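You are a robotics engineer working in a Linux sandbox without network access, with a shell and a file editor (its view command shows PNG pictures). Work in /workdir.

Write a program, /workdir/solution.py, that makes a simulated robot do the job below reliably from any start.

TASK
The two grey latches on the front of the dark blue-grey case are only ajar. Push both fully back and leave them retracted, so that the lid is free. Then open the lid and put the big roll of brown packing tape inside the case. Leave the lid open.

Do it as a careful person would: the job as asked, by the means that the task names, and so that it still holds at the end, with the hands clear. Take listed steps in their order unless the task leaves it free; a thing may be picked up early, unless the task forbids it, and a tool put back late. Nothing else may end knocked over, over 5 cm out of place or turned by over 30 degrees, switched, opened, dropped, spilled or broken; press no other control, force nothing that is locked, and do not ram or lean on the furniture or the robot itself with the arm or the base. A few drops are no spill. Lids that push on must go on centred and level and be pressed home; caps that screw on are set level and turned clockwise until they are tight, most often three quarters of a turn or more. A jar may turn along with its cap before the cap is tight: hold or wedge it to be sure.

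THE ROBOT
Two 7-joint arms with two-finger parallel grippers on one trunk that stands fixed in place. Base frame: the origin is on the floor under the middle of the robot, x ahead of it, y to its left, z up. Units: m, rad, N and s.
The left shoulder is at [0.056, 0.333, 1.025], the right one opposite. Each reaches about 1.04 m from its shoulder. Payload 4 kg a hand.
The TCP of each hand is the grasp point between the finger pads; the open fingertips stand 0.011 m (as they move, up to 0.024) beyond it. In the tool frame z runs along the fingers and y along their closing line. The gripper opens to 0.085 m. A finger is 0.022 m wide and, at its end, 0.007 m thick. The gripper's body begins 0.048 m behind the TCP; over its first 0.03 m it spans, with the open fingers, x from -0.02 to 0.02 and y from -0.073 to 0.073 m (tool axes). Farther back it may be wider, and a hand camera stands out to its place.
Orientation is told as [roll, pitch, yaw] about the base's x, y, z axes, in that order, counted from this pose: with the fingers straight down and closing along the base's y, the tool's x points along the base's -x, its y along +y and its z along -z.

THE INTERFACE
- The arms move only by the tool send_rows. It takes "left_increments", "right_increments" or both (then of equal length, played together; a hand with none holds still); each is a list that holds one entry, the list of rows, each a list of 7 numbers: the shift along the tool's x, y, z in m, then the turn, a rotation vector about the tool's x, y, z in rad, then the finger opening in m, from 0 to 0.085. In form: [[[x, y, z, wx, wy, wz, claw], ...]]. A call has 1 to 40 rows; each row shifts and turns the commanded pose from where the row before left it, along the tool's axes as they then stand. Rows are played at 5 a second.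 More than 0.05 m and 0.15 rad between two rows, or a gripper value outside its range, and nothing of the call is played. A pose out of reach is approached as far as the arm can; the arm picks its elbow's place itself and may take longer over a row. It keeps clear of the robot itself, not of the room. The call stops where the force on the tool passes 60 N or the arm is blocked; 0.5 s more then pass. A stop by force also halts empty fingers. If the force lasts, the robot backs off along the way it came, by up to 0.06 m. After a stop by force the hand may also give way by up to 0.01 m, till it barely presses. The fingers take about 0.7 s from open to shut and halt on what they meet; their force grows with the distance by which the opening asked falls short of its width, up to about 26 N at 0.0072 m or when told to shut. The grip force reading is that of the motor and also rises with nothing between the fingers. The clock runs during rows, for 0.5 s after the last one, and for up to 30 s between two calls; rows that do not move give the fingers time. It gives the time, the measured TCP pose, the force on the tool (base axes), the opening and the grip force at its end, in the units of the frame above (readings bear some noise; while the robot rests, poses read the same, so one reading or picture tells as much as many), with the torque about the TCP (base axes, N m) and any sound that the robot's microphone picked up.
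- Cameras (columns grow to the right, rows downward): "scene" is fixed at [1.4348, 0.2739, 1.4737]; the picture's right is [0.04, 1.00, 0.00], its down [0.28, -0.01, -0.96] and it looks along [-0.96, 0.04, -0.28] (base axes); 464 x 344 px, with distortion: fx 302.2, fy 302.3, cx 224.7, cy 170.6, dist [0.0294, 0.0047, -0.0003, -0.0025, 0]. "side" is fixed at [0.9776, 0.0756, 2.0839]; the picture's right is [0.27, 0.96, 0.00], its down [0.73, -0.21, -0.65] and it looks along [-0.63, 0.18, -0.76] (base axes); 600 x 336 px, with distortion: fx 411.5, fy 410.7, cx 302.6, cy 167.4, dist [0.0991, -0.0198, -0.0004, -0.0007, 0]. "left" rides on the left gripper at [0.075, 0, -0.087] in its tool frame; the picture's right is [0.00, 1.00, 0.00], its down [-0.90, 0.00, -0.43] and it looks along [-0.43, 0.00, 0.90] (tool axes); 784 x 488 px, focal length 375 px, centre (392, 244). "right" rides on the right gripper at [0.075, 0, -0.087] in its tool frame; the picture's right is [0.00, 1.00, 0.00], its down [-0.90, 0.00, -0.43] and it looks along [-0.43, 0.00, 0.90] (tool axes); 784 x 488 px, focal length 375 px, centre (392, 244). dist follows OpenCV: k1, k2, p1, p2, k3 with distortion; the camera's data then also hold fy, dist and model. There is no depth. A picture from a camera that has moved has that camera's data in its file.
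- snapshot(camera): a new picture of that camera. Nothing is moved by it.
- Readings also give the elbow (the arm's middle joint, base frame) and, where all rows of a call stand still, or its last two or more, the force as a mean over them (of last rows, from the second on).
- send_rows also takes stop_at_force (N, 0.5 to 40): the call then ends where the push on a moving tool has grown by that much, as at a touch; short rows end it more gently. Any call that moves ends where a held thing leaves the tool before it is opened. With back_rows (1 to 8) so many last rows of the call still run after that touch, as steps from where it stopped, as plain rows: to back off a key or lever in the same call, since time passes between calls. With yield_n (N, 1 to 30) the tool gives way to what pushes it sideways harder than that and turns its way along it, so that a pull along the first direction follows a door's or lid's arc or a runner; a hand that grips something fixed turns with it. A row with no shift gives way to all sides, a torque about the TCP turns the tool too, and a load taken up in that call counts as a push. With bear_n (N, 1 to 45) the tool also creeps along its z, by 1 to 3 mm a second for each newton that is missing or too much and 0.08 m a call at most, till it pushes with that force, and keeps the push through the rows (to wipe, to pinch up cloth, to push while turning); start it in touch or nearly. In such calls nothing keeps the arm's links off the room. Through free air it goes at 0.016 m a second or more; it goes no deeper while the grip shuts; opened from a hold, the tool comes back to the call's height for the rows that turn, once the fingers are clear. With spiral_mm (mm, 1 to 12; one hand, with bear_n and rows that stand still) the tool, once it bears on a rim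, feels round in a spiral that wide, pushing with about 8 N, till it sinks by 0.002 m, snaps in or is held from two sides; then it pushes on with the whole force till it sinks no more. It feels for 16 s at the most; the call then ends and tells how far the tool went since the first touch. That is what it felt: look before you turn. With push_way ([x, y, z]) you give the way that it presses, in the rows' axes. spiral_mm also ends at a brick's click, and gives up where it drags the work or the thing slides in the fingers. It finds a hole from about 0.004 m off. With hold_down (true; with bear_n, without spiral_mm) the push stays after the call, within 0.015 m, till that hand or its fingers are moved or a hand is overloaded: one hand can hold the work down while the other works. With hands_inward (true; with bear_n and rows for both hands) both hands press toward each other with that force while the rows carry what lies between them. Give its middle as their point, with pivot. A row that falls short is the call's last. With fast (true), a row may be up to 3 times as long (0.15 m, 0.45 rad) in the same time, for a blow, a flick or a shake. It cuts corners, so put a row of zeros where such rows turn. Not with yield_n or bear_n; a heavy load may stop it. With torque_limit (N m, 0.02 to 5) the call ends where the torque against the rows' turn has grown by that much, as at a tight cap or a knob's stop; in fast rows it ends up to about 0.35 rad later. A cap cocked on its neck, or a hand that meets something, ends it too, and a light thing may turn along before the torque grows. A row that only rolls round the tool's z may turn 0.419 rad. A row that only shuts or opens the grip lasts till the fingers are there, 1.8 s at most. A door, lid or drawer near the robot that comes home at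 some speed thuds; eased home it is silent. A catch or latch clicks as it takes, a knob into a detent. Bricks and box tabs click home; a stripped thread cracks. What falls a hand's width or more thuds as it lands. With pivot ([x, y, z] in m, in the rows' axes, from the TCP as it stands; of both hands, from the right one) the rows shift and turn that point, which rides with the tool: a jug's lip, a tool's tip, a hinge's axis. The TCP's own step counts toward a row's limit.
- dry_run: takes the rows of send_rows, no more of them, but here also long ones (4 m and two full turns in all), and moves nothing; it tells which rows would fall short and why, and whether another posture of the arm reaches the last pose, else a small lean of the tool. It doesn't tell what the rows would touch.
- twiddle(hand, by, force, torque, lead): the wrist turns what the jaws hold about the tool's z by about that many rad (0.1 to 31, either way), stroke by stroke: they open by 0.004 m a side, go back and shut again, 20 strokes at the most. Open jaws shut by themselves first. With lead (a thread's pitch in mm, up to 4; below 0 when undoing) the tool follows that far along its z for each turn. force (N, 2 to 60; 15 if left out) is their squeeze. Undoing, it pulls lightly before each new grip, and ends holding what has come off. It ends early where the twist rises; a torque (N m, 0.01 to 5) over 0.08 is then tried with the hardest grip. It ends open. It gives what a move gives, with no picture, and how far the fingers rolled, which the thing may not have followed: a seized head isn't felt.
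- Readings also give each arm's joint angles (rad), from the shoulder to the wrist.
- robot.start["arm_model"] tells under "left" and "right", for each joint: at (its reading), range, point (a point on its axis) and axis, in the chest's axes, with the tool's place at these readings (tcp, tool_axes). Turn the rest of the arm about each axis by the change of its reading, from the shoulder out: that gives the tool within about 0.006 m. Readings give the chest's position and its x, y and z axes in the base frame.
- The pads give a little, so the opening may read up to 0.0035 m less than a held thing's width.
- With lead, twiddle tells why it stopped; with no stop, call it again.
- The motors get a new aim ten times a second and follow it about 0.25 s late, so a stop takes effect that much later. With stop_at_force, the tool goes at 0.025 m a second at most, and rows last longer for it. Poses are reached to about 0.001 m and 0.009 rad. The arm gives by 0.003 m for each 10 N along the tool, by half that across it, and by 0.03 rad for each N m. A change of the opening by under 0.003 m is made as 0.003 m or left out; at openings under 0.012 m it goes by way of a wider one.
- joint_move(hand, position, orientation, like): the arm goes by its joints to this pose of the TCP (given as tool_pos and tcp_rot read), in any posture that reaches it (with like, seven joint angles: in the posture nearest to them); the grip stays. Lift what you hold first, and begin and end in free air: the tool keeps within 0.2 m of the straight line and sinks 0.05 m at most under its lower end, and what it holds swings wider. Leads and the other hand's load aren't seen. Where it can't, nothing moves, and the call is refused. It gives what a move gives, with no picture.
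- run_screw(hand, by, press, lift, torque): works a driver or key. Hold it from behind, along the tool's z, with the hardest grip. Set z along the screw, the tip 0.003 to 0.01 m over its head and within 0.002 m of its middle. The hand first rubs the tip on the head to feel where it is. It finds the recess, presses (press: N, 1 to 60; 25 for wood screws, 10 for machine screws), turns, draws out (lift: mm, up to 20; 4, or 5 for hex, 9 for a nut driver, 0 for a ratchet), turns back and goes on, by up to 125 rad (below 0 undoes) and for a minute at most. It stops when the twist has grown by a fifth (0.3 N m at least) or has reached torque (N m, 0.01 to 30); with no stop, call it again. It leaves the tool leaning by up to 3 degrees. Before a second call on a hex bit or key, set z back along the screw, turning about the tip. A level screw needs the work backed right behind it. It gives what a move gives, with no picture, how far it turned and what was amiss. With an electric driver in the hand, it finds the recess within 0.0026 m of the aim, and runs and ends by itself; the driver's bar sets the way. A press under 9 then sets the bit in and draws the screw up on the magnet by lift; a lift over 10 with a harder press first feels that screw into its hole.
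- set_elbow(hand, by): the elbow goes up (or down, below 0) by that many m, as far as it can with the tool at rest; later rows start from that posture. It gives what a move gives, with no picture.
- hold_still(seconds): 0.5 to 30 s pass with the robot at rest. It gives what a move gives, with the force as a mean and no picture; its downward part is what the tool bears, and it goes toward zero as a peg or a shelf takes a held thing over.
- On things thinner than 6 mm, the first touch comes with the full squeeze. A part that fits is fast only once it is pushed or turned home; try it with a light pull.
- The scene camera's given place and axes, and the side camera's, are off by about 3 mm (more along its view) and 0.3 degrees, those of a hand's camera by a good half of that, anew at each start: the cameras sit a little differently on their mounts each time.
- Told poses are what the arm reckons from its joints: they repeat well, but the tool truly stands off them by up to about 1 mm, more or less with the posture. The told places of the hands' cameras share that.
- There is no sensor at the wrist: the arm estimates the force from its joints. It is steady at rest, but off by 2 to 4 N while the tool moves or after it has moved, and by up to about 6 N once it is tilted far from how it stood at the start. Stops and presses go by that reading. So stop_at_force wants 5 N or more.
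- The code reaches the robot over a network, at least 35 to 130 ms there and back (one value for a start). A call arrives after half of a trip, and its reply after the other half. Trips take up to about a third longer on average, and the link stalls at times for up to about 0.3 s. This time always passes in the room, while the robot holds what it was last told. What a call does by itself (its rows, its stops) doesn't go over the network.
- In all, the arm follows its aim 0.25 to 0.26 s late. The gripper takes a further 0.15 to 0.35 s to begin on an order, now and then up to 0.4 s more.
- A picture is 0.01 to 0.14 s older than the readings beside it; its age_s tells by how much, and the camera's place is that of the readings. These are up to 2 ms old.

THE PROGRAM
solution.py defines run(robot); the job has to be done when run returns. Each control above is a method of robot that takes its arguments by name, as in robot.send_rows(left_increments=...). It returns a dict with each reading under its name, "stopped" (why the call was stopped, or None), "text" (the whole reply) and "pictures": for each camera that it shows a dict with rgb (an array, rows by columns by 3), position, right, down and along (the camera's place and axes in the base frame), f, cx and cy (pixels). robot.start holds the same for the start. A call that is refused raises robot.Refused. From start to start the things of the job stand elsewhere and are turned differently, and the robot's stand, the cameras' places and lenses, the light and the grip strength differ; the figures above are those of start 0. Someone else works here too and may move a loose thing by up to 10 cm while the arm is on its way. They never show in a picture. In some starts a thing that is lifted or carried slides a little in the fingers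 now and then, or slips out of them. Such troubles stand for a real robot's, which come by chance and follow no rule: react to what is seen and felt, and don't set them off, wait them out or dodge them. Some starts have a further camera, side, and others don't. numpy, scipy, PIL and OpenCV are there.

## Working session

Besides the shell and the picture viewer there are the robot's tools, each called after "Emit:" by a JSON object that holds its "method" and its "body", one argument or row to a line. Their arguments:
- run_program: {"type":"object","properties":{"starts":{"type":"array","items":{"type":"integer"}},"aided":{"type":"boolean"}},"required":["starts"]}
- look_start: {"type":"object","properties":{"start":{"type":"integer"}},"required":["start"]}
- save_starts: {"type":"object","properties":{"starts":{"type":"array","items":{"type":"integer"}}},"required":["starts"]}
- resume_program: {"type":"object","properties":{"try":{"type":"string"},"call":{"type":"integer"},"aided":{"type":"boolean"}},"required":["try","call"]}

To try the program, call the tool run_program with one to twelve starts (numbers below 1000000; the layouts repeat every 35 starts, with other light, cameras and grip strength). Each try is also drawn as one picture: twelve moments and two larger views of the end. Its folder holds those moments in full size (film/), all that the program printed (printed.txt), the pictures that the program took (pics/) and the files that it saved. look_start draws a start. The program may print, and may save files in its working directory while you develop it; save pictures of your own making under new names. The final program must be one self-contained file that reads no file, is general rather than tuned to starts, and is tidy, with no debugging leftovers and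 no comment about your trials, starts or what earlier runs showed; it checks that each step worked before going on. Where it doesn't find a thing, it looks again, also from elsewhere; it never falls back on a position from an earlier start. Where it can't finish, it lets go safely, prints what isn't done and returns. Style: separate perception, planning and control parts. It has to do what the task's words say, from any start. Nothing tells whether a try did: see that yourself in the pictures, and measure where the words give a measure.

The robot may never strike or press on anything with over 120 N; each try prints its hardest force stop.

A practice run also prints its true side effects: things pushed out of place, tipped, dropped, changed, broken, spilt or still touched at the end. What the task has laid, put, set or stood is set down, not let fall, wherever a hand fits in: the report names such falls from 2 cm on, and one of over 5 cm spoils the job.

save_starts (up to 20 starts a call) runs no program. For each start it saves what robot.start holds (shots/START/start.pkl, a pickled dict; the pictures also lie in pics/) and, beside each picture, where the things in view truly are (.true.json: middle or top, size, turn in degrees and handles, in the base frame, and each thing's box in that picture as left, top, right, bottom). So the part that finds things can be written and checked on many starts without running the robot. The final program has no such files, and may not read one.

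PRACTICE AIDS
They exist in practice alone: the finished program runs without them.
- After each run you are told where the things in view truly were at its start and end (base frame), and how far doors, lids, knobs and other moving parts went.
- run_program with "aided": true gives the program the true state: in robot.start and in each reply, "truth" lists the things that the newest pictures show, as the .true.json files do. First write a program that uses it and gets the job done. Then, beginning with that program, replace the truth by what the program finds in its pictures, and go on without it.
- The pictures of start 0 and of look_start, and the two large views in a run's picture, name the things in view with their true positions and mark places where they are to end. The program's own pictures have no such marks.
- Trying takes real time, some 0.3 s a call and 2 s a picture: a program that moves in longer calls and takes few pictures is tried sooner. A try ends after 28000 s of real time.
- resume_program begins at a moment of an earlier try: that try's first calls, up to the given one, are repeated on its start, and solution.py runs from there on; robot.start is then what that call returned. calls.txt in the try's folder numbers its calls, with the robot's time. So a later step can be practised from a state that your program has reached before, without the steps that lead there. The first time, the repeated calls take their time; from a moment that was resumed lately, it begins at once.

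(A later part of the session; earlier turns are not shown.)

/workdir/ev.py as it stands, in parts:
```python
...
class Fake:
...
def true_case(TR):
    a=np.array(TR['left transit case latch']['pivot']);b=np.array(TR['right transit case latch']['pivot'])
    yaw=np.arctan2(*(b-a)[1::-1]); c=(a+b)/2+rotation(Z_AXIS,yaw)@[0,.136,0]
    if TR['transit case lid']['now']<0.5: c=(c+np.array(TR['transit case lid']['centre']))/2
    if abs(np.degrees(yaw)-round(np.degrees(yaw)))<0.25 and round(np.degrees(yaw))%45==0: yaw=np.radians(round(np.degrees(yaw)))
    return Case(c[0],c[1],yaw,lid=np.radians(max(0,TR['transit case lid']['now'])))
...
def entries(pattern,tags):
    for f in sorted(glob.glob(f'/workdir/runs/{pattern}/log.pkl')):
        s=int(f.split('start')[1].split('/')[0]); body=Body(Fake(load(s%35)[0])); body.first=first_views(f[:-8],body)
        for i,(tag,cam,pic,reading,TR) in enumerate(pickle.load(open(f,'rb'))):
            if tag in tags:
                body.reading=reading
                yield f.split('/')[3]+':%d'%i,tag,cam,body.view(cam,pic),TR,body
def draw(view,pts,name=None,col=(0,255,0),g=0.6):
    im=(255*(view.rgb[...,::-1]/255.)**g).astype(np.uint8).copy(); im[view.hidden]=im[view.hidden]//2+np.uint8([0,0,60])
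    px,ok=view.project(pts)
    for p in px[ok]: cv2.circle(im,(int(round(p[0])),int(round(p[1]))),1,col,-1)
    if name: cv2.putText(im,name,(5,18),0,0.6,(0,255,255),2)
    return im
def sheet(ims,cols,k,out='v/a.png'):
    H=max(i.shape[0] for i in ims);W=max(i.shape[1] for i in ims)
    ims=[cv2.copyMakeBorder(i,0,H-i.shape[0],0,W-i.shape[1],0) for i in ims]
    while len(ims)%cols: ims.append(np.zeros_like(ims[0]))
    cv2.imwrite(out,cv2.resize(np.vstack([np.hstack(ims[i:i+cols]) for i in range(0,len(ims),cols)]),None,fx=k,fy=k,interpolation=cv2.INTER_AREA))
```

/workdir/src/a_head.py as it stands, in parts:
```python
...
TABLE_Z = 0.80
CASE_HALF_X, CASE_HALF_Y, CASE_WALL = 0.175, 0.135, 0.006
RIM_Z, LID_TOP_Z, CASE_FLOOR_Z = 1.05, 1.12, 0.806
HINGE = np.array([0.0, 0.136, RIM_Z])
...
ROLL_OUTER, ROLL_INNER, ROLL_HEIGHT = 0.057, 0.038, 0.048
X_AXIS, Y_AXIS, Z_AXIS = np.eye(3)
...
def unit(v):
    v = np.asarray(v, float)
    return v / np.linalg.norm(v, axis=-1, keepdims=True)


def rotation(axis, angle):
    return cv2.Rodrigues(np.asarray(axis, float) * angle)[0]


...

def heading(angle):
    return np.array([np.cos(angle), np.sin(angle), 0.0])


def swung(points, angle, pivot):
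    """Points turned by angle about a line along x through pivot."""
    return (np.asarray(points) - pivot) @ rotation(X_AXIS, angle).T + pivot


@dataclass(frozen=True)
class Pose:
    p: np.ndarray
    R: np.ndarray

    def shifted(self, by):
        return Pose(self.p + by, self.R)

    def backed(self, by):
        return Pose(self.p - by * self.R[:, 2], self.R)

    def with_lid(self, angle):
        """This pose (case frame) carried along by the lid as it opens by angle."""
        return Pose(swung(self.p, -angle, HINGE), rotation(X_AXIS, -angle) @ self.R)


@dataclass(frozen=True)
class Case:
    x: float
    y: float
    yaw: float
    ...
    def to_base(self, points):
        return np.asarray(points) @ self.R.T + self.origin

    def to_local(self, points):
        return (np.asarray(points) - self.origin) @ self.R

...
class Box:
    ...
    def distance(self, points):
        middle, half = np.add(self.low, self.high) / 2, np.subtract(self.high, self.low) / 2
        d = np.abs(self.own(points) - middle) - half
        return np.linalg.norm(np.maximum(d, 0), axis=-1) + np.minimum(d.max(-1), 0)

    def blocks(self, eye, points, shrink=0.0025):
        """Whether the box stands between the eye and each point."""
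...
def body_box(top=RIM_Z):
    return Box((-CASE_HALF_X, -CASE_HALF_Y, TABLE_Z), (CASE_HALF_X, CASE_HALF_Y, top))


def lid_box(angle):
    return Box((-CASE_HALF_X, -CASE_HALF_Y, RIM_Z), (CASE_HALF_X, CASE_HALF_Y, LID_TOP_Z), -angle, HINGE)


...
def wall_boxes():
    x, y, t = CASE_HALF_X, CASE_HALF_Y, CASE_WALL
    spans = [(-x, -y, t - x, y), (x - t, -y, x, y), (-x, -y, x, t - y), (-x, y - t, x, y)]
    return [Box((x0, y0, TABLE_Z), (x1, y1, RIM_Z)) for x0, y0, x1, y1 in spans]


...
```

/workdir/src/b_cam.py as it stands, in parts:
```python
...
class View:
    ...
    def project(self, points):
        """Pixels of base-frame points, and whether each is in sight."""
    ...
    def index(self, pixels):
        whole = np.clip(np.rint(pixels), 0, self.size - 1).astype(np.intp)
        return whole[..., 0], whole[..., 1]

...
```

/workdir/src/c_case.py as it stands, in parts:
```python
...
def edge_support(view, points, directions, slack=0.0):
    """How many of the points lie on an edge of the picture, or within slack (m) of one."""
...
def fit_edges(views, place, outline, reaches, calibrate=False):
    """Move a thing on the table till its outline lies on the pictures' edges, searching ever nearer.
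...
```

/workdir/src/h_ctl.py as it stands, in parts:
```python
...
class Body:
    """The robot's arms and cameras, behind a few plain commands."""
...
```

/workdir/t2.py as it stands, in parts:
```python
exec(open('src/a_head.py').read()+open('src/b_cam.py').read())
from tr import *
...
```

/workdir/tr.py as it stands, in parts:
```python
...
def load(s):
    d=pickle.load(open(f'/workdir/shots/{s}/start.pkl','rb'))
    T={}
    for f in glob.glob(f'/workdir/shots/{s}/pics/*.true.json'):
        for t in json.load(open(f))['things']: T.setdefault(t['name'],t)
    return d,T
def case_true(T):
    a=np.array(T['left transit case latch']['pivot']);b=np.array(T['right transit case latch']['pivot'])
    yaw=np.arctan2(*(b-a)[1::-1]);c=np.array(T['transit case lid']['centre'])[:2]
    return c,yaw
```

```bash
cd /workdir && cat src/h_ctl.py dev_lib.py dev_b.py ev.py tr.py
```

```text
# ======================================================================================
# Control
# ======================================================================================

class Body:
    """The robot's arms and cameras, behind a few plain commands."""

    def __init__(self, robot):
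        self.robot, self.reading = robot, robot.start
        self.arms = {hand: Arm(robot.start, hand) for hand in HANDS}
        self.fixed_cameras = [name for name in robot.start["pictures"] if name not in HANDS]
        self.mounts = {name: Mount(name in HANDS) for name in (*HANDS, *self.fixed_cameras)}
        self.aims = {hand: self.pose(hand) for hand in HANDS}
        self.openings = dict.fromkeys(HANDS, OPEN)

    def joints(self, hand):
        return np.asarray(self.reading[f"{hand}_joint angles"], float)

    def pose(self, hand):
        turn = Rotation.from_euler("xyz", self.reading[f"{hand}_tcp_rot"]).as_matrix()
        return Pose(np.asarray(self.reading[f"{hand}_tool_pos"], float), turn @ TOOL_DOWN)

    def force(self, hand):
        return np.asarray(self.reading[f"{hand}_ft_force"], float)

    def width(self, hand):
        return self.reading[f"{hand}_width"]

    def send(self, hand, rows, **options):
        """Play the rows; whether all of them were played in full."""
        for first in range(0, len(rows), 40):
            self.reading = self.robot.send_rows(**{f"{hand}_increments": [rows[first:first + 40]]}, **options)
            if self.reading["stopped"] or "out of reach" in self.reading["text"]:
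                self.aims[hand] = self.pose(hand)
                return False
        return True

    def follow(self, hand, poses, step=0.035, turn=0.1, **options):
        """Go straight from pose to pose, in rows of at most this step (m) and turn (rad)."""
        rows = []
        for pose in poses:
            at = self.aims[hand]
            spin = Rotation.from_matrix(at.R.T @ pose.R).as_rotvec()
            count = int(np.ceil(max(np.linalg.norm(pose.p - at.p) / step, np.linalg.norm(spin) / turn, 1)))
            for i in range(count):
                axes = at.R @ rotation(spin, i / count)
                rows.append(np.r_[(pose.p - at.p) @ axes / count, spin / count, self.openings[hand]].tolist())
            self.aims[hand] = pose
        return self.send(hand, rows, **options)

    def grip(self, hand, opening):
        if opening != self.openings[hand]:
            self.openings[hand] = opening
            self.send(hand, [[0.0] * 6 + [opening]] * 3)

    def take_posture(self, hand, q):
        """Go there by the joints; whether the arm arrived."""
        pose = self.arms[hand].pose(q)
        angles = Rotation.from_matrix(pose.R @ TOOL_DOWN).as_euler("xyz")
        try:
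            self.reading = self.robot.joint_move(hand=hand, position=pose.p.tolist(), orientation=angles.tolist(), like=q.tolist())
        except self.robot.Refused as e:
            print('REFUSED', str(e)[:200], self.joints(hand), q)
            return False
        self.aims[hand] = self.pose(hand)
        return not self.reading["stopped"]

    def view(self, camera, picture=None):
        """A picture (a new one, if none is given) with the robot's own arms marked as hidden."""
        view = View(picture or self.robot.snapshot(camera=camera)["pictures"][camera], self.mounts[camera])
        for hand, arm in self.arms.items():
            fingers = finger_balls(self.width(hand))
            if hand == camera:
                pose, balls = self.pose(hand), np.vstack([fingers, HAND_BALLS[:5]])
                view.hide(pose.p + balls[:, :3] @ pose.R.T, balls[:, 3] + 0.002)
            else:
                centres, radii = arm.balls(self.joints(hand), np.vstack([HAND_BALLS, fingers]))
                view.hide(centres, radii + 0.008)
        return view

    def fixed_views(self):
        return [self.view(camera) for camera in self.fixed_cameras]

# ---- aided development flow
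np.set_printoptions(precision=3, suppress=True, linewidth=200)
TR = {}
def upd(r):
    for t in r.get('truth', []): TR[t['name']] = t
def true_case():
    a=np.array(TR['left transit case latch']['pivot']);b=np.array(TR['right transit case latch']['pivot'])
    yaw=np.arctan2(*(b-a)[1::-1]); h=np.array(TR['transit case lid']['pivot'])
    c=(a+b)/2+rotation(Z_AXIS,yaw)@[0,.136,0]
    return Case(c[0],c[1],yaw)
def other(h): return HANDS[1-HANDS.index(h)]
class Dev:
    def __init__(s, robot):
        s.log=[]; s.b=Body(robot); s.rng=np.random.default_rng(0); upd(robot.start)
        if not TR: upd(robot.snapshot(camera='side'))
        s.case=true_case(); s.parks={}
        for h in HANDS:
            s.parks[h]=rank_routes(s.b.arms[h],s.b.joints(h),s.caps(other(h)),park_options(s.b.arms[h]),[free_air(replace(s.case,lid=LID_STOP))],0.03)[0].start
    def caps(s,h,q=None): return s.b.arms[h].capsules(s.b.joints(h) if q is None else q)
    def transit(s,h,q):
        if np.abs(s.b.joints(h)-q).max()<0.15: return True
        hops=plan_transit(s.b.arms[h],s.b.joints(h),q,free_air(s.case,s.b.width(h)),s.caps(other(h)),s.rng)
        if not hops: print('no transit'); return False
        for p in hops:
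            q0=s.b.joints(h); ok=s.b.take_posture(h,p)
            if ok and np.abs(s.b.joints(h)-p).max()>0.25: print(' hop',h,q0,p,s.b.joints(h),s.b.reading['text'].split('\n')[17:-2])
            if not ok: return False
        return True
    def routes(s,make,hands=HANDS,gap=0.008):
        out=[]
        for h in hands:
            for _ in range(3): o,sc=make(s.b.arms[h]); out+=rank_routes(s.b.arms[h],s.b.joints(h),s.caps(other(h),s.parks[other(h)]),o,sc,gap)
        return sorted(out,key=lambda r:r.cost)
    def begin(s,routes,opening):
        for r in routes[:5]:
            s.transit(other(r.hand),s.parks[other(r.hand)]); s.b.grip(r.hand,opening)
            if s.transit(r.hand,r.start):
                s.b.follow(r.hand,[r.option.way[0][1]]); r.option.detail and print('route',r.hand,'%.2f %.2f'%(r.cost,r.option.cost),r.option.detail); return r
    def go(s,r,*names,**kw):
        ok=s.b.follow(r.hand,r.option.part(*names),**kw); s.rep(r.hand,names,ok); return ok
    def rep(s,h,name,ok):
        R=s.b.reading; e=(s.b.pose(h).p-s.b.aims[h].p)@s.case.R*1e3; heard=[l for l in R['text'].split('\n') if 'heard' in l]
        if not ok or np.abs(e).max()>2.5 or heard: print(' ',name,ok,'err',e.round(1),'F',(s.b.force(h)@s.case.R).round(0),(R['stopped'] or '')[:60],heard)
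    def snap(s,c,tag=''):
        r=s.b.robot.snapshot(camera=c); upd(r); K=true_case()
        s.log.append((tag,c,r['pictures'][c],s.b.reading,dict(TR)))
        import pickle; pickle.dump(s.log,open('log.pkl','wb'))
        if tag in ('ride','enter','cage','lidleft','L'): print('  ',tag,[t.get('now') for t in TR.values() if 'now' in t],(s.case.to_local([K.x,K.y,0])[:2]*1e3).round(0),'%.1f'%np.degrees(K.yaw-s.case.yaw))
    def look(s,hands):
        tgt=s.case.to_base([0,-0.1,1.03]); fr=s.case.yaw-np.pi/2+near_side(s.case)*0.45
        rs=s.routes(lambda a:(look_options(tgt,0.45,(fr-0.55,fr+0.55),(0.35,0.85),s.rng),[free_air(s.case)]),hands,0.03)
        if not rs: print('no look'); return
        r=s.begin(rs,OPEN); s.snap(r.hand,'look')
def run(robot):
    s=Dev(robot); b=s.b
    seen=set()
    for x in LATCH_XS:
        rs=s.routes(lambda a:latch_options(s.case,x)); h=rs[0].hand
        if h not in seen: s.look([h]); seen.add(h); rs=s.routes(lambda a:latch_options(s.case,x),[h])
        r=s.begin(rs,0.0); s.snap(h,'latchready')
        s.go(r,'above'); b.follow(h,r.option.part('push'),step=0.004); s.go(r,'leave'); s.snap(h,'latchleft')
    h=s.routes(lambda a:lid_options(s.case,s.rng))[0].hand; s.look([h])
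    rs=s.routes(lambda a:lid_options(s.case,s.rng),[h]); r=s.begin(rs,OPEN); h=r.hand; s.snap(h,'lidready')
    s.go(r,'near'); s.go(r,'hook',step=0.005)
    cg=r.option.part('swing')
    for i,j in ((0,8),(8,10),(10,14),(14,19)):
        ok=b.follow(h,cg[i:j],step=0.012,turn=0.05); s.rep(h,'swing%d'%j,ok)
        if j in (8,14): s.snap(h,'ride')
    s.go(r,'leave',step=0.015); s.snap(h,'lidleft'); s.snap('scene','open'); s.snap('side','open')
    s.case=replace(s.case,lid=LID_STOP)
    roll=np.array(TR['packing tape roll']['centre'])[:2]
    rs=s.routes(lambda a:carry_options(s.case,roll,a.shoulder,spots_inside(s.case),s.rng))
    if not rs: print('no carry'); return
    r=s.begin(rs,GRIP_OPENING); h=r.hand; s.snap(h,'rollready'); print(roll,TR['packing tape roll']['centre'])
    if np.linalg.norm(roll-TR['packing tape roll']['centre'][:2])>.003:
        roll=np.array(TR['packing tape roll']['centre'])[:2]
        r=s.begin(s.routes(lambda a:carry_options(s.case,roll,a.shoulder,spots_inside(s.case),s.rng)),GRIP_OPENING); h=r.hand; s.snap(h,'rollready')
    s.go(r,'near'); s.go(r,'grasp',step=0.01); b.grip(h,0.0); print('w',b.width(h))
    s.go(r,'lift',step=0.01); ok=s.go(r,'carry','over',step=0.025,turn=0.08); s.snap(h,'over'); print('held',np.array(TR['packing tape roll']['centre'])-b.pose(h).p,TR['packing tape roll']['tilt'],b.pose(h).p[2])
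    if not ok: return
    s.go(r,'lower',step=0.025,turn=0.08)
    ok=b.follow(h,[r.option.part('set')[0].shifted([0,0,-0.012])],step=0.003,stop_at_force=8)
    print('set at',ok,(b.pose(h).p-r.option.part('set')[0].p)*1e3,b.width(h))
    b.grip(h,0.042); s.go(r,'leave'); s.snap(h,'rollleft')
    s.transit(h,s.parks[h]); s.snap('side','L')
import glob,pickle,sys,time
exec(''.join(open(f).read() for f in sorted(glob.glob('/workdir/src/[a-h]*.py'))))
from tr import load,case_true
np.set_printoptions(precision=1,suppress=True,linewidth=200)
class Fake:
    def __init__(s,start): s.start=start
def true_case(TR):
    a=np.array(TR['left transit case latch']['pivot']);b=np.array(TR['right transit case latch']['pivot'])
    yaw=np.arctan2(*(b-a)[1::-1]); c=(a+b)/2+rotation(Z_AXIS,yaw)@[0,.136,0]
    if TR['transit case lid']['now']<0.5: c=(c+np.array(TR['transit case lid']['centre']))/2
    if abs(np.degrees(yaw)-round(np.degrees(yaw)))<0.25 and round(np.degrees(yaw))%45==0: yaw=np.radians(round(np.degrees(yaw)))
    return Case(c[0],c[1],yaw,lid=np.radians(max(0,TR['transit case lid']['now'])))
def first_views(folder,body):
    import json
    out=[]
    for c in ('scene','side'):
        p=json.load(open(f'{folder}/pics/000_{c}.json')); p['rgb']=cv2.imread(f'{folder}/pics/000_{c}.png')[...,::-1].copy()
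        out.append(body.view(c,p))
    return out
def entries(pattern,tags):
    for f in sorted(glob.glob(f'/workdir/runs/{pattern}/log.pkl')):
        s=int(f.split('start')[1].split('/')[0]); body=Body(Fake(load(s%35)[0])); body.first=first_views(f[:-8],body)
        for i,(tag,cam,pic,reading,TR) in enumerate(pickle.load(open(f,'rb'))):
            if tag in tags:
                body.reading=reading
                yield f.split('/')[3]+':%d'%i,tag,cam,body.view(cam,pic),TR,body
def draw(view,pts,name=None,col=(0,255,0),g=0.6):
    im=(255*(view.rgb[...,::-1]/255.)**g).astype(np.uint8).copy(); im[view.hidden]=im[view.hidden]//2+np.uint8([0,0,60])
    px,ok=view.project(pts)
    for p in px[ok]: cv2.circle(im,(int(round(p[0])),int(round(p[1]))),1,col,-1)
    if name: cv2.putText(im,name,(5,18),0,0.6,(0,255,255),2)
    return im
def sheet(ims,cols,k,out='v/a.png'):
    H=max(i.shape[0] for i in ims);W=max(i.shape[1] for i in ims)
    ims=[cv2.copyMakeBorder(i,0,H-i.shape[0],0,W-i.shape[1],0) for i in ims]
    while len(ims)%cols: ims.append(np.zeros_like(ims[0]))
    cv2.imwrite(out,cv2.resize(np.vstack([np.hstack(ims[i:i+cols]) for i in range(0,len(ims),cols)]),None,fx=k,fy=k,interpolation=cv2.INTER_AREA))
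import pickle,json,glob,numpy as np,os
def load(s):
    d=pickle.load(open(f'/workdir/shots/{s}/start.pkl','rb'))
    T={}
    for f in glob.glob(f'/workdir/shots/{s}/pics/*.true.json'):
        for t in json.load(open(f))['things']: T.setdefault(t['name'],t)
    return d,T
def case_true(T):
    a=np.array(T['left transit case latch']['pivot']);b=np.array(T['right transit case latch']['pivot'])
    yaw=np.arctan2(*(b-a)[1::-1]);c=np.array(T['transit case lid']['centre'])[:2]
    return c,yaw
```

```bash
cd /workdir && cat tile.py && G=0.8 python3 tile.py v/a.png 4 0.8 $(for s in 0 2 5 7 8 12 14 15 18 21 26 28; do ls shots/$s/pics/*scene.png; done); python3 - <<'E'
from tr import load
d,T=load(0)
for k,v in T.items(): print(k,v)
import collections
for s in range(40):
    d,T=load(s); print(s,list(d['pictures']),end=' | ')
E
```

```text
import sys,cv2,numpy as np
out=sys.argv[1];cols=int(sys.argv[2]);k=float(sys.argv[3]);ims=[]
for f in sys.argv[4:]:
    im=cv2.imread(f);im=cv2.resize(im,None,fx=k,fy=k,interpolation=cv2.INTER_AREA if k<1 else cv2.INTER_CUBIC)
    import os
    g=float(os.environ.get('G',1));im=(255*(im/255.)**g).astype(np.uint8)
    cv2.putText(im,f.split('/')[-1],(5,15),0,0.5,(0,255,255),1);ims.append(im)
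H=max(i.shape[0] for i in ims);W=max(i.shape[1] for i in ims)
ims=[cv2.copyMakeBorder(i,0,H-i.shape[0],0,W-i.shape[1],0) for i in ims]
while len(ims)%cols: ims.append(np.zeros_like(ims[0]))
cv2.imwrite(out,np.vstack([np.hstack(ims[i:i+cols]) for i in range(0,len(ims),cols)]))
left transit case latch {'name': 'left transit case latch', 'centre': [0.227, 0.685, 1.035], 'handles': [[0.235, 0.678, 1.056]], 'moves': 'turns', 'axis': [0.71, 0.71, 0.0], 'pivot': [0.216, 0.697, 1.022], 'now': 25.0, 'shut_open': [0.0, 80.0], 'box': [412, 164, 422, 175]}
right transit case latch {'name': 'right transit case latch', 'centre': [0.411, 0.869, 1.035], 'handles': [[0.418, 0.861, 1.056]], 'moves': 'turns', 'axis': [0.71, 0.71, 0.0], 'pivot': [0.4, 0.88, 1.022], 'now': 25.0, 'shut_open': [0.0, 80.0], 'box': [493, 195, 508, 206]}
transit case lid {'name': 'transit case lid', 'centre': [0.211, 0.885, 1.102], 'handles': [[0.312, 0.784, 1.06]], 'moves': 'turns', 'axis': [-0.71, -0.71, 0.0], 'pivot': [0.115, 0.981, 1.05], 'now': -0.0, 'shut_open': [0.0, 105.0], 'box': [407, 98, 544, 200]}
packing tape roll {'name': 'packing tape roll', 'centre': [0.503, 0.471, 0.824], 'size': [0.114, 0.114, 0.048], 'yaw': -1.0, 'tilt': 0, 'foot_top_z': [0.8, 0.848], 'box': [363, 271, 401, 312]}
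transit case {'name': 'transit case', 'centre': [0.216, 0.88, 0.925], 'size': [0.35, 0.285, 0.25], 'yaw': 45.0, 'tilt': 0, 'foot_top_z': [0.8, 1.05], 'box': [394, 158, 520, 243]}
0 ['scene', 'right', 'left', 'side'] | 1 ['scene', 'right', 'left', 'side'] | 2 ['scene', 'right', 'left', 'side'] | 3 ['scene', 'right', 'left', 'side'] | 4 ['scene', 'right', 'left', 'side'] | 5 ['scene', 'right', 'left', 'side'] | 6 ['scene', 'right', 'left', 'side'] | 7 ['scene', 'right', 'left', 'side'] | 8 ['scene', 'right', 'left', 'side'] | 9 ['scene', 'right', 'left', 'side'] | 10 ['scene', 'right', 'left', 'side'] | 11 ['scene', 'right', 'left', 'side'] | 12 ['scene', 'right', 'left', 'side'] | 13 ['scene', 'right', 'left', 'side'] | 14 ['scene', 'right', 'left', 'side'] | 15 ['scene', 'right', 'left', 'side'] | 16 ['scene', 'right', 'left', 'side'] | 17 ['scene', 'right', 'left', 'side'] | 18 ['scene', 'right', 'left', 'side'] | 19 ['scene', 'right', 'left', 'side'] | 20 ['scene', 'right', 'left', 'side'] | 21 ['scene', 'right', 'left', 'side'] | 22 ['scene', 'right', 'left', 'side'] | 23 ['scene', 'right', 'left', 'side'] | 24 ['scene', 'right', 'left', 'side'] | 25 ['scene', 'right', 'left', 'side'] | 26 ['scene', 'right', 'left', 'side'] | 27 ['scene', 'right', 'left', 'side'] | 28 ['scene', 'right', 'left', 'side'] | 29 ['scene', 'right', 'left', 'side'] | 30 ['scene', 'right', 'left', 'side'] | 31 ['scene', 'right', 'left', 'side'] | 32 ['scene', 'right', 'left', 'side'] | 33 ['scene', 'right', 'left', 'side'] | 34 ['scene', 'right', 'left', 'side'] | 35 ['scene', 'right', 'left', 'side'] | 36 ['scene', 'right', 'left', 'side'] | 37 ['scene', 'right', 'left', 'side'] | 38 ['scene', 'right', 'left', 'side'] | 39 ['scene', 'right', 'left', 'side'] | 
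```

View /workdir/v/a.png

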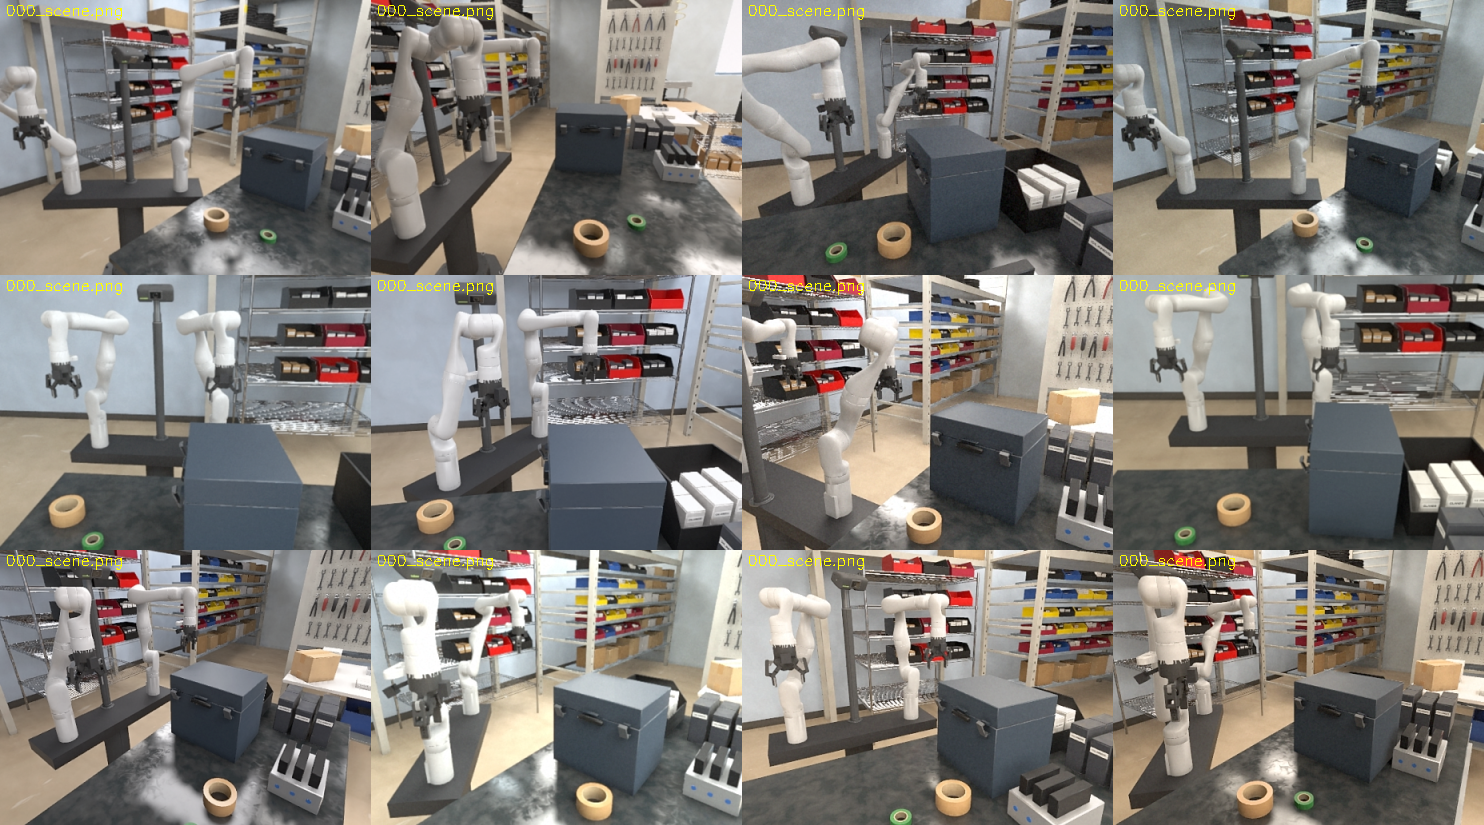

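```bash
cd /workdir && sed -i 's/CASE_FLOOR_Z = 1.05, 1.12, 0.806/CASE_FLOOR_Z = 1.05, 1.12, 0.808/' src/a_head.py && python3 - <<'E'
import re
s=open('src/a_head.py').read()
s=s.replace('''@dataclass(frozen=True)
class Box:''','''@dataclass(frozen=True)
class Roll:
    """The middle of the roll of tape; with a tilt of a right angle it stands on its tread."""
    x: float
    y: float
    z: float
    yaw: float = 0.0
    tilt: float = 0.0

    @property
    def R(self):
        return rotation(Z_AXIS, self.yaw) @ rotation(X_AXIS, self.tilt)

    @property
    def origin(self):
        return np.array([self.x, self.y, self.z])


@dataclass(frozen=True)
class Box:''')
s=s.replace('''def heading(angle):
    return np.array([np.cos(angle), np.sin(angle), 0.0])
''','''def heading(angle):
    return np.stack([np.cos(angle), np.sin(angle), 0.0 * angle], -1)


def circle(radius, count, z=0.0):
    return radius * heading(np.arange(count) * 2 * np.pi / count) + z * Z_AXIS
''')
open('src/a_head.py','w').write(s)
E
cat > src/d_roll.py <<'E'


def in_sight(view, case, points):
    """Pixels of base-frame points, and whether each is in sight past the case."""
    pixels, seen = view.project(points)
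    if case:
        for box in wall_boxes() + [lid_box(case.lid)]:
            seen &= ~box.blocks(case.to_local(view.position), case.to_local(points))
    return pixels, seen


def roll_outline(view, roll, case):
    """The points on the roll's four rims and two flanks that the view shows, and the edges' directions."""
    eye = (view.position - roll.origin) @ roll.R
    half = ROLL_HEIGHT / 2 - 0.0005
    rims = np.vstack([circle(radius, 48, z) for radius in (ROLL_OUTER, ROLL_INNER) for z in (half, -half)])
    graze = np.arccos(min(ROLL_OUTER / np.hypot(*eye[:2]), 1.0))
    flanks = np.array([ROLL_OUTER * heading(np.arctan2(eye[1], eye[0]) + side * graze) + z * Z_AXIS
                       for side in (-1, 1) for z in np.linspace(-0.7, 0.7, 5) * half])
    points = np.vstack([rims, flanks])
    directions = np.vstack([unit(np.cross(Z_AXIS, rims)), np.tile(Z_AXIS, (len(flanks), 1))])
    way = points[:, None] + unit(eye - points)[:, None] * np.geomspace(0.003, 0.13, 30)[:, None]
    radius = np.hypot(way[..., 0], way[..., 1])
    covered = ((radius > ROLL_INNER + 0.0005) & (radius < ROLL_OUTER - 0.0005) & (np.abs(way[..., 2]) < half)).any(1)
    points, directions = points @ roll.R.T + roll.origin, directions @ roll.R.T
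    seen = in_sight(view, case, points)[1] & ~covered
    return points[seen], directions[seen]


def tan_map(view):
    """Per pixel, from 0 to 1: how much the picture has of the roll's colour."""
    red, green, blue = np.moveaxis(view.log, -1, 0)
    return np.clip((red - blue - 0.05) / 0.35, 0, 1) * np.clip((red - green + 0.05) / 0.05, 0, 1)


def tan_contrast(view, tan, case, middles, R):
    """For rolls with these middles: how much more tan each is than its surroundings, and what share is in sight."""
    solid = np.vstack([circle(0.05, 12, z) for z in (-0.018, 0.018)]) @ R.T
    ray = unit(middles - view.position)
    across = unit(np.cross(ray, Z_AXIS + 1e-3))
    around = circle(0.075, 16)[:, :2] @ np.stack([across, np.cross(ray, across)], 1)
    means = []
    for offsets in (around, solid):
        pixels, seen = in_sight(view, case, middles[:, None] + offsets)
        means.append((tan[view.index(pixels)[::-1]] * seen).sum(1) / np.maximum(seen.sum(1), 1))
    return means[1] - means[0], seen.mean(1)


def search_roll(views, case, spots, upright, count=4):
    """The likeliest places of the roll on these spots, lying flat or standing upright."""
    middles = spots + (ROLL_OUTER if upright else ROLL_HEIGHT / 2) * Z_AXIS
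    tans = [tan_map(view) for view in views]
    likely = np.zeros(len(middles), bool)
    for view, tan in zip(views, tans):
        pixels, seen = view.project(middles[:, None] + circle(0.035, 4))
        likely |= (tan[view.index(pixels)[::-1]] * seen).max(1) > 0.25
    middles = middles[likely]
    shapes = [Roll(0, 0, 0, yaw, np.pi / 2) for yaw in np.radians(range(0, 180, 15))] if upright else [Roll(0, 0, 0)]
    score = np.array([sum(np.prod(tan_contrast(view, tan, case, middles, shape.R), 0) for view, tan in zip(views, tans))
                      for shape in shapes])
    found = []
    while len(found) < count and score.size and score.max() > 0.1:
        i, j = np.unravel_index(score.argmax(), score.shape)
        found.append(Roll(*middles[j], shapes[i].yaw, shapes[i].tilt))
        score[:, np.linalg.norm(middles - middles[j], axis=1) < 0.03] = 0
    return found


def roll_evidence(views, case, roll):
    """How well the pictures bear out the roll at this place: clear rims on a tan patch."""
    total, count = 0.0, 0
    for view in views:
        points, directions = roll_outline(view, roll, case)
        contrast = tan_contrast(view, tan_map(view), case, roll.origin[None], roll.R)[0][0]
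        total += edge_support(view, points, directions, 0.002) * np.clip(contrast / 0.25, 0, 1)
        count += len(points)
    return total / (count + 15)


def find_roll(views, case, spots, upright=False):
    """How sure the best fitting roll on these spots is, and that roll or None."""
    def outline(view, roll):
        return roll_outline(view, roll, case)

    fits = [fit_edges(views, guess, outline, (0.012, 0.006, 0.003)) for guess in search_roll(views, case, spots, upright)]
    return max(((roll_evidence(views, case, roll), roll) for roll in fits), key=lambda entry: entry[0], default=(0.0, None))


def table_spots(case, step=0.01):
    """A grid over the table's plane within reach, without the foot of the case."""
    grid = np.stack(np.meshgrid(np.arange(-0.5, 1.3, step), np.arange(-1.4, 1.4, step), [TABLE_Z]), -1).reshape(-1, 3)
    reach = np.hypot(grid[:, 0], grid[:, 1])
    grid = grid[(reach > 0.2) & (reach < 1.4)]
    return grid[body_box().distance(case.to_local(grid + 0.05 * Z_AXIS)) > 0.015] if case else grid
E
cat > r1.py <<'E'
exec(open('ev.py').read())
for s in range(40):
    d,T=load(s); b=Body(Fake(d)); c,yaw=case_true(T); case=Case(*c,yaw)
    tr=np.array(T['packing tape roll']['centre']); out=[]
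    V={c:b.view(c,d['pictures'][c]) for c in d['pictures']}
    for cams in (['scene'],['side'],['scene','side'],['left','right']):
        t=time.time(); vs=[V[c] for c in cams]; e,r=find_roll(vs,case,table_spots(case))
        out.append('%.2f %s %.1fs'%(e,'-' if r is None else ((r.origin-tr)[:2]*1e3).round(0),time.time()-t))
    print(s,' | '.join(out))
E
python3 r1.py
```

```text
0 0.89 [4. 2.] 0.5s | 0.91 [-1.  0.] 0.5s | 0.94 [1. 1.] 1.3s | 0.65 [342. 504.] 0.7s
1 0.91 [-13.   3.] 0.4s | 0.88 [ 4. -3.] 0.4s | 0.92 [-13.   3.] 1.3s | 0.91 [-1. -0.] 0.6s
2 0.91 [-4. -1.] 0.6s | 0.91 [-5. -7.] 0.8s | 0.95 [-4. -4.] 2.0s | 0.91 [-0.  1.] 0.5s
3 0.90 [6. 2.] 0.3s | 0.91 [-4.  1.] 0.5s | 0.94 [-3.  1.] 1.3s | 0.91 [ 2. -1.] 0.6s
4 0.90 [-10.  -4.] 0.5s | 0.91 [ 7. -3.] 0.6s | 0.94 [-10.  -4.] 1.4s | 0.24 [-448.    3.] 0.7s
5 0.86 [2. 3.] 0.4s | 0.91 [ 6. -1.] 0.7s | 0.93 [5. 0.] 1.4s | 0.90 [2. 2.] 0.5s
6 0.90 [ 6. -3.] 0.4s | 0.91 [ 1. -1.] 0.6s | 0.95 [ 5. -3.] 1.5s | 0.78 [ 1. -1.] 0.6s
7 0.87 [ 0. -5.] 0.4s | 0.91 [-3. -2.] 0.5s | 0.93 [-2. -3.] 1.1s | 0.62 [369. 622.] 0.6s
8 0.89 [-10.   2.] 0.4s | 0.91 [-3. -0.] 0.7s | 0.94 [-8.  3.] 1.4s | 0.90 [-2.  5.] 0.5s
9 0.90 [-5.  4.] 0.4s | 0.91 [2. 1.] 0.7s | 0.95 [-4.  3.] 1.5s | 0.91 [ 2. -1.] 0.5s
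10 0.90 [ 5. -2.] 0.3s | 0.87 [3. 6.] 0.4s | 0.93 [4. 4.] 1.0s | 0.91 [1. 1.] 0.5s
11 0.91 [ 1. -5.] 0.4s | 0.91 [-6.  3.] 0.7s | 0.94 [ 0. -4.] 1.6s | 0.90 [ 0. -0.] 0.4s
12 0.90 [-6.  2.] 0.3s | 0.91 [ 2. -7.] 0.7s | 0.94 [-5.  2.] 1.4s | 0.89 [-2. -2.] 0.5s
13 0.87 [-3.  2.] 0.3s | 0.91 [3. 0.] 0.5s | 0.94 [2. 2.] 1.1s | 0.94 [ 2. -2.] 0.5s
14 0.89 [-5. -4.] 0.4s | 0.91 [-1. -2.] 0.5s | 0.94 [-4. -3.] 1.0s | 0.22 [553. 577.] 0.7s
15 0.91 [-7.  2.] 0.5s | 0.91 [-2.  5.] 0.7s | 0.95 [-3.  3.] 1.7s | 0.31 [  16. -549.] 0.5s
16 0.91 [2. 1.] 0.5s | 0.91 [ 2. -2.] 0.9s | 0.95 [ 2. -0.] 1.8s | 0.34 [170. 729.] 0.6s
17 0.86 [-1.  5.] 0.3s | 0.91 [-2.  3.] 0.7s | 0.93 [-1.  4.] 1.5s | 0.86 [0. 2.] 0.6s
18 0.91 [-6.  2.] 0.6s | 0.91 [4. 3.] 0.5s | 0.95 [-5.  2.] 1.6s | 0.85 [5. 2.] 0.4s
19 0.89 [-1.  3.] 0.4s | 0.91 [3. 1.] 0.6s | 0.95 [0. 1.] 1.3s | 0.89 [1. 0.] 0.6s
20 0.91 [ 0. -1.] 0.5s | 0.91 [1. 1.] 0.6s | 0.95 [ 1. -1.] 1.4s | 0.90 [-1. -0.] 0.6s
21 0.89 [4. 4.] 0.4s | 0.91 [2. 2.] 0.9s | 0.94 [3. 3.] 1.9s | 0.88 [ 0. -1.] 0.6s
22 0.90 [ 6. -2.] 0.4s | 0.91 [ 4. -1.] 0.9s | 0.95 [ 6. -2.] 1.7s | 0.91 [-1. -0.] 0.6s
23 0.85 [  2. -10.] 0.3s | 0.91 [-1. -2.] 0.8s | 0.92 [ 0. -5.] 1.7s | 0.81 [ 5. -0.] 0.6s
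24 0.91 [ 1. -7.] 0.3s | 0.91 [ 2. -0.] 0.9s | 0.95 [ 1. -6.] 1.8s | 0.91 [1. 1.] 0.6s
25 0.91 [-2. -3.] 0.4s | 0.91 [-1. -2.] 0.5s | 0.95 [-1. -3.] 1.2s | 0.91 [ 2. -0.] 0.6s
26 0.90 [-1.  7.] 0.4s | 0.91 [5. 5.] 0.6s | 0.95 [2. 6.] 1.4s | 0.26 [ -12. -658.] 0.5s
27 0.91 [-1.  8.] 0.8s | 0.91 [-2.  5.] 1.0s | 0.95 [-1.  7.] 2.2s | 0.91 [-0. -2.] 0.6s
28 0.91 [ 1. 10.] 0.7s | 0.91 [ 1. -0.] 1.1s | 0.95 [ 1. 10.] 2.3s | 0.91 [ 1. -1.] 0.6s
29 0.89 [-5. 11.] 0.5s | 0.91 [4. 4.] 0.8s | 0.93 [3. 4.] 1.8s | 0.76 [ 1. -6.] 0.6s
30 0.90 [ 2. -1.] 0.6s | 0.91 [-0.  3.] 0.6s | 0.95 [ 1. -0.] 1.5s | 0.91 [-1. -1.] 0.6s
31 0.91 [-4.  8.] 0.4s | 0.91 [-3.  0.] 0.7s | 0.95 [-4.  7.] 1.5s | 0.89 [5. 1.] 0.6s
32 0.90 [-1.  9.] 0.5s | 0.91 [-3.  3.] 0.7s | 0.95 [-3.  4.] 1.6s | 0.19 [-39.  -6.] 0.5s
33 0.90 [-10.   3.] 0.2s | 0.91 [3. 4.] 0.9s | 0.95 [-9.  3.] 2.0s | 0.86 [-1.  2.] 0.5s
34 0.90 [3. 7.] 0.5s | 0.91 [ 2. -2.] 1.0s | 0.95 [ 2. -2.] 1.9s | 0.90 [ 0. -1.] 0.6s
35 0.90 [-3.  3.] 0.4s | 0.91 [1. 6.] 0.6s | 0.95 [-0.  5.] 1.4s | 0.60 [352. 512.] 0.7s
36 0.90 [-9.  3.] 0.3s | 0.90 [ 0. -4.] 0.3s | 0.94 [-8.  2.] 0.8s | 0.86 [1. 0.] 0.6s
37 0.90 [5. 4.] 0.6s | 0.91 [ 0. -0.] 0.9s | 0.95 [3. 3.] 1.9s | 0.90 [-5. -0.] 0.6s
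38 0.91 [-1. -0.] 0.5s | 0.91 [-0.  4.] 0.9s | 0.95 [-0.  3.] 2.0s | 0.91 [0. 1.] 0.6s
39 0.90 [ 0. -4.] 0.5s | 0.91 [5. 1.] 0.4s | 0.95 [ 1. -3.] 1.4s | 0.86 [-1.  1.] 0.8s
```

```bash
cd /workdir && cat > r2.py <<'E'
exec(open('ev.py').read())
ims=[]
for s in (0,7,16):
    d,T=load(s); b=Body(Fake(d)); c,yaw=case_true(T); case=Case(*c,yaw)
    v=b.view('left',d['pictures']['left']); e,r=find_roll([v],case,table_spots(case))
    if r: ims.append(draw(v,roll_outline(v,r,case)[0],'%d %.2f'%(s,e),g=1))
for name,tag,cam,v,TR,body in entries('*',('rollready','rollleft','L','open')):
    case=true_case(TR); tr=np.array(TR['packing tape roll']['centre'])
    inside=body_box().distance(case.to_local(tr))<0
    spots=case.to_base([[x,y,CASE_FLOOR_Z] for x in np.arange(-.115,.116,.01) for y in np.arange(-.075,.076,.01)])
    e,r=find_roll([v],case,table_spots(case)); e2,r2=find_roll([v],case,spots); e3,r3=find_roll([v],case,table_spots(case),True)
    f=lambda r:'-' if r is None else ((r.origin-tr)*1e3).round(1)
    print(name,tag,cam,'in' if inside else 'out',TR['packing tape roll']['tilt'],'table %.2f'%e,f(r),'inside %.2f'%e2,f(r2),'upright %.2f'%e3)
    if tag in('rollready','rollleft') and len(ims)<12 and '016' in name:
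        rr=r2 if inside else r
        ims.append(draw(v,roll_outline(v,rr,case)[0] if rr else np.zeros((0,3)),name,g=0.8))
sheet(ims,3,0.62)
E
python3 r2.py
```

```text
012_start14:10 open scene out 0 table 0.91 [-5.3 -3.4  0. ] inside 0.00 - upright 0.81
012_start14:11 open side out 0 table 0.91 [-1.5 -1.7  0. ] inside 0.00 - upright 0.83
012_start14:12 rollready right out 0 table 0.91 [ 1.7 -1.6  0. ] inside 0.00 - upright 0.48
012_start14:14 rollleft right out 0 table 0.19 [334.9 307.5   0. ] inside 0.00 - upright 0.20
012_start14:15 L side out 0 table 0.91 [-1.6 -1.5  0. ] inside 0.00 - upright 0.87
012_start21:9 open scene out 0 table 0.89 [3.6 3.9 0. ] inside 0.00 - upright 0.81
012_start21:10 open side out 0 table 0.91 [2.  2.1 0. ] inside 0.00 - upright 0.85
012_start21:11 rollready right out 0 table 0.88 [-2.8  1.2  0. ] inside 0.00 - upright 0.34
012_start21:13 rollleft right out 0 table 0.26 [-88.5 436.4   0. ] inside 0.00 - upright 0.30
012_start21:14 L side out 0 table 0.91 [1.9 1.9 0. ] inside 0.00 - upright 0.83
012_start28:9 open scene out 0 table 0.91 [ 0.4 10.4  0. ] inside 0.00 - upright 0.81
012_start28:10 open side out 0 table 0.91 [1.2 0.  0. ] inside 0.00 - upright 0.90
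012_start28:11 rollready right out 0 table 0.91 [-0.1  0.2  0. ] inside 0.00 - upright 0.40
012_start28:13 rollleft right out 0 table 0.30 [114.4 543.3   0. ] inside 0.00 - upright 0.71
012_start28:14 L side out 0 table 0.91 [1.3 1.1 0. ] inside 0.00 - upright 0.82
012_start34:9 open scene out 0 table 0.90 [3.3 7.5 0. ] inside 0.00 - upright 0.75
012_start34:10 open side out 0 table 0.91 [ 2.4 -2.3  0. ] inside 0.00 - upright 0.87
012_start34:11 rollready right out 0 table 0.91 [ 0.3 -1.9  0. ] inside 0.00 - upright 0.43
012_start34:13 rollleft right in 0 table 0.36 [ 382.  -449.8   -8. ] inside 0.81 [ 0.4 -1.9  0. ] upright 0.23
012_start34:14 L side in 0 table 0.54 [-623.  860.   -8.] inside 0.90 [ 3.6 -3.   0. ] upright 0.76
012_start7:10 open scene out 0 table 0.88 [ 0.7 -5.6  0. ] inside 0.00 - upright 0.79
012_start7:11 open side out 0 table 0.91 [-3. -2.  0.] inside 0.00 - upright 0.89
012_start7:12 rollready left out 0 table 0.91 [-1.7  0.9  0. ] inside 0.00 - upright 0.53
012_start7:14 rollleft left in 0 table 0.46 [488.9 415.2  -8. ] inside 0.91 [0.2 0.4 0. ] upright 0.39
012_start7:15 L side in 0 table 0.47 [ 148.  -833.1   -8. ] inside 0.88 [-6.4  0.8  0. ] upright 0.62
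015_start14:10 open scene out 0 table 0.91 [-5.2 -3.4  0. ] inside 0.00 - upright 0.79
015_start14:11 open side out 0 table 0.91 [-1.5 -1.6  0. ] inside 0.00 - upright 0.83
015_start14:12 rollready right out 0 table 0.88 [1.2 0.6 0. ] inside 0.00 - upright 0.37
015_start14:14 rollleft right in 0 table 0.59 [95.5 16.4 -8. ] inside 0.85 [ 1.3 -1.5  0. ] upright 0.43
015_start14:15 L side in 0 table 0.38 [536.4 233.7  -8. ] inside 0.00 - upright 0.72
016_start0:10 open scene out 0 table 0.89 [4.1 1.6 0. ] inside 0.00 - upright 0.72
016_start0:11 open side out 0 table 0.91 [-0.4  0.   0. ] inside 0.00 - upright 0.76
016_start0:12 rollready left out 0 table 0.90 [-2.3 -0.5  0. ] inside 0.00 - upright 0.46
016_start0:14 rollleft left out 0 table 0.07 [-921.4  336.7    0. ] inside 0.00 - upright 0.09
016_start0:15 L side out 0 table 0.91 [-2.1 -0.8  0. ] inside 0.00 - upright 0.83
016_start14:10 open scene out 0 table 0.90 [-5.2 -3.3  0. ] inside 0.00 - upright 0.81
016_start14:11 open side out 0 table 0.91 [-1.5 -1.7  0. ] inside 0.00 - upright 0.86
016_start14:12 rollready right out 0 table 0.87 [ 1.3 -1.1  0. ] inside 0.00 - upright 0.43
016_start14:14 rollleft right out 0 table 0.15 [725.2 387.9   0. ] inside 0.00 - upright 0.39
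016_start14:15 L side out 0 table 0.90 [-2.4 -1.1  0. ] inside 0.00 - upright 0.84
016_start21:9 open scene out 0 table 0.89 [3.7 3.9 0. ] inside 0.00 - upright 0.82
016_start21:10 open side out 0 table 0.91 [2.1 2.1 0. ] inside 0.00 - upright 0.84
016_start21:11 rollready right out 0 table 0.91 [1.6 0.3 0. ] inside 0.00 - upright 0.44
016_start21:13 rollleft right in 0 table 0.61 [ 490.6 -335.5   -8. ] inside 0.00 - upright 0.57
016_start21:14 L side in 0 table 0.89 [-593.6 1170.4   -8. ] inside 0.91 [3.1 2.2 0. ] upright 0.44
016_start34:9 open scene out 0 table 0.90 [3.2 7.5 0. ] inside 0.00 - upright 0.75
016_start34:10 open side out 0 table 0.91 [ 2.4 -2.4  0. ] inside 0.00 - upright 0.86
016_start34:11 rollready right out 0 table 0.90 [ 0.9 -0.9  0. ] inside 0.00 - upright 0.46
016_start34:13 rollleft right in 0 table 0.20 [-87.8 483.8  -8. ] inside 0.91 [3.1 0.2 0. ] upright 0.34
016_start34:14 L side in 0 table 0.52 [-562.8  801.7   -8. ] inside 0.91 [ 4.  -2.8  0. ] upright 0.76
```

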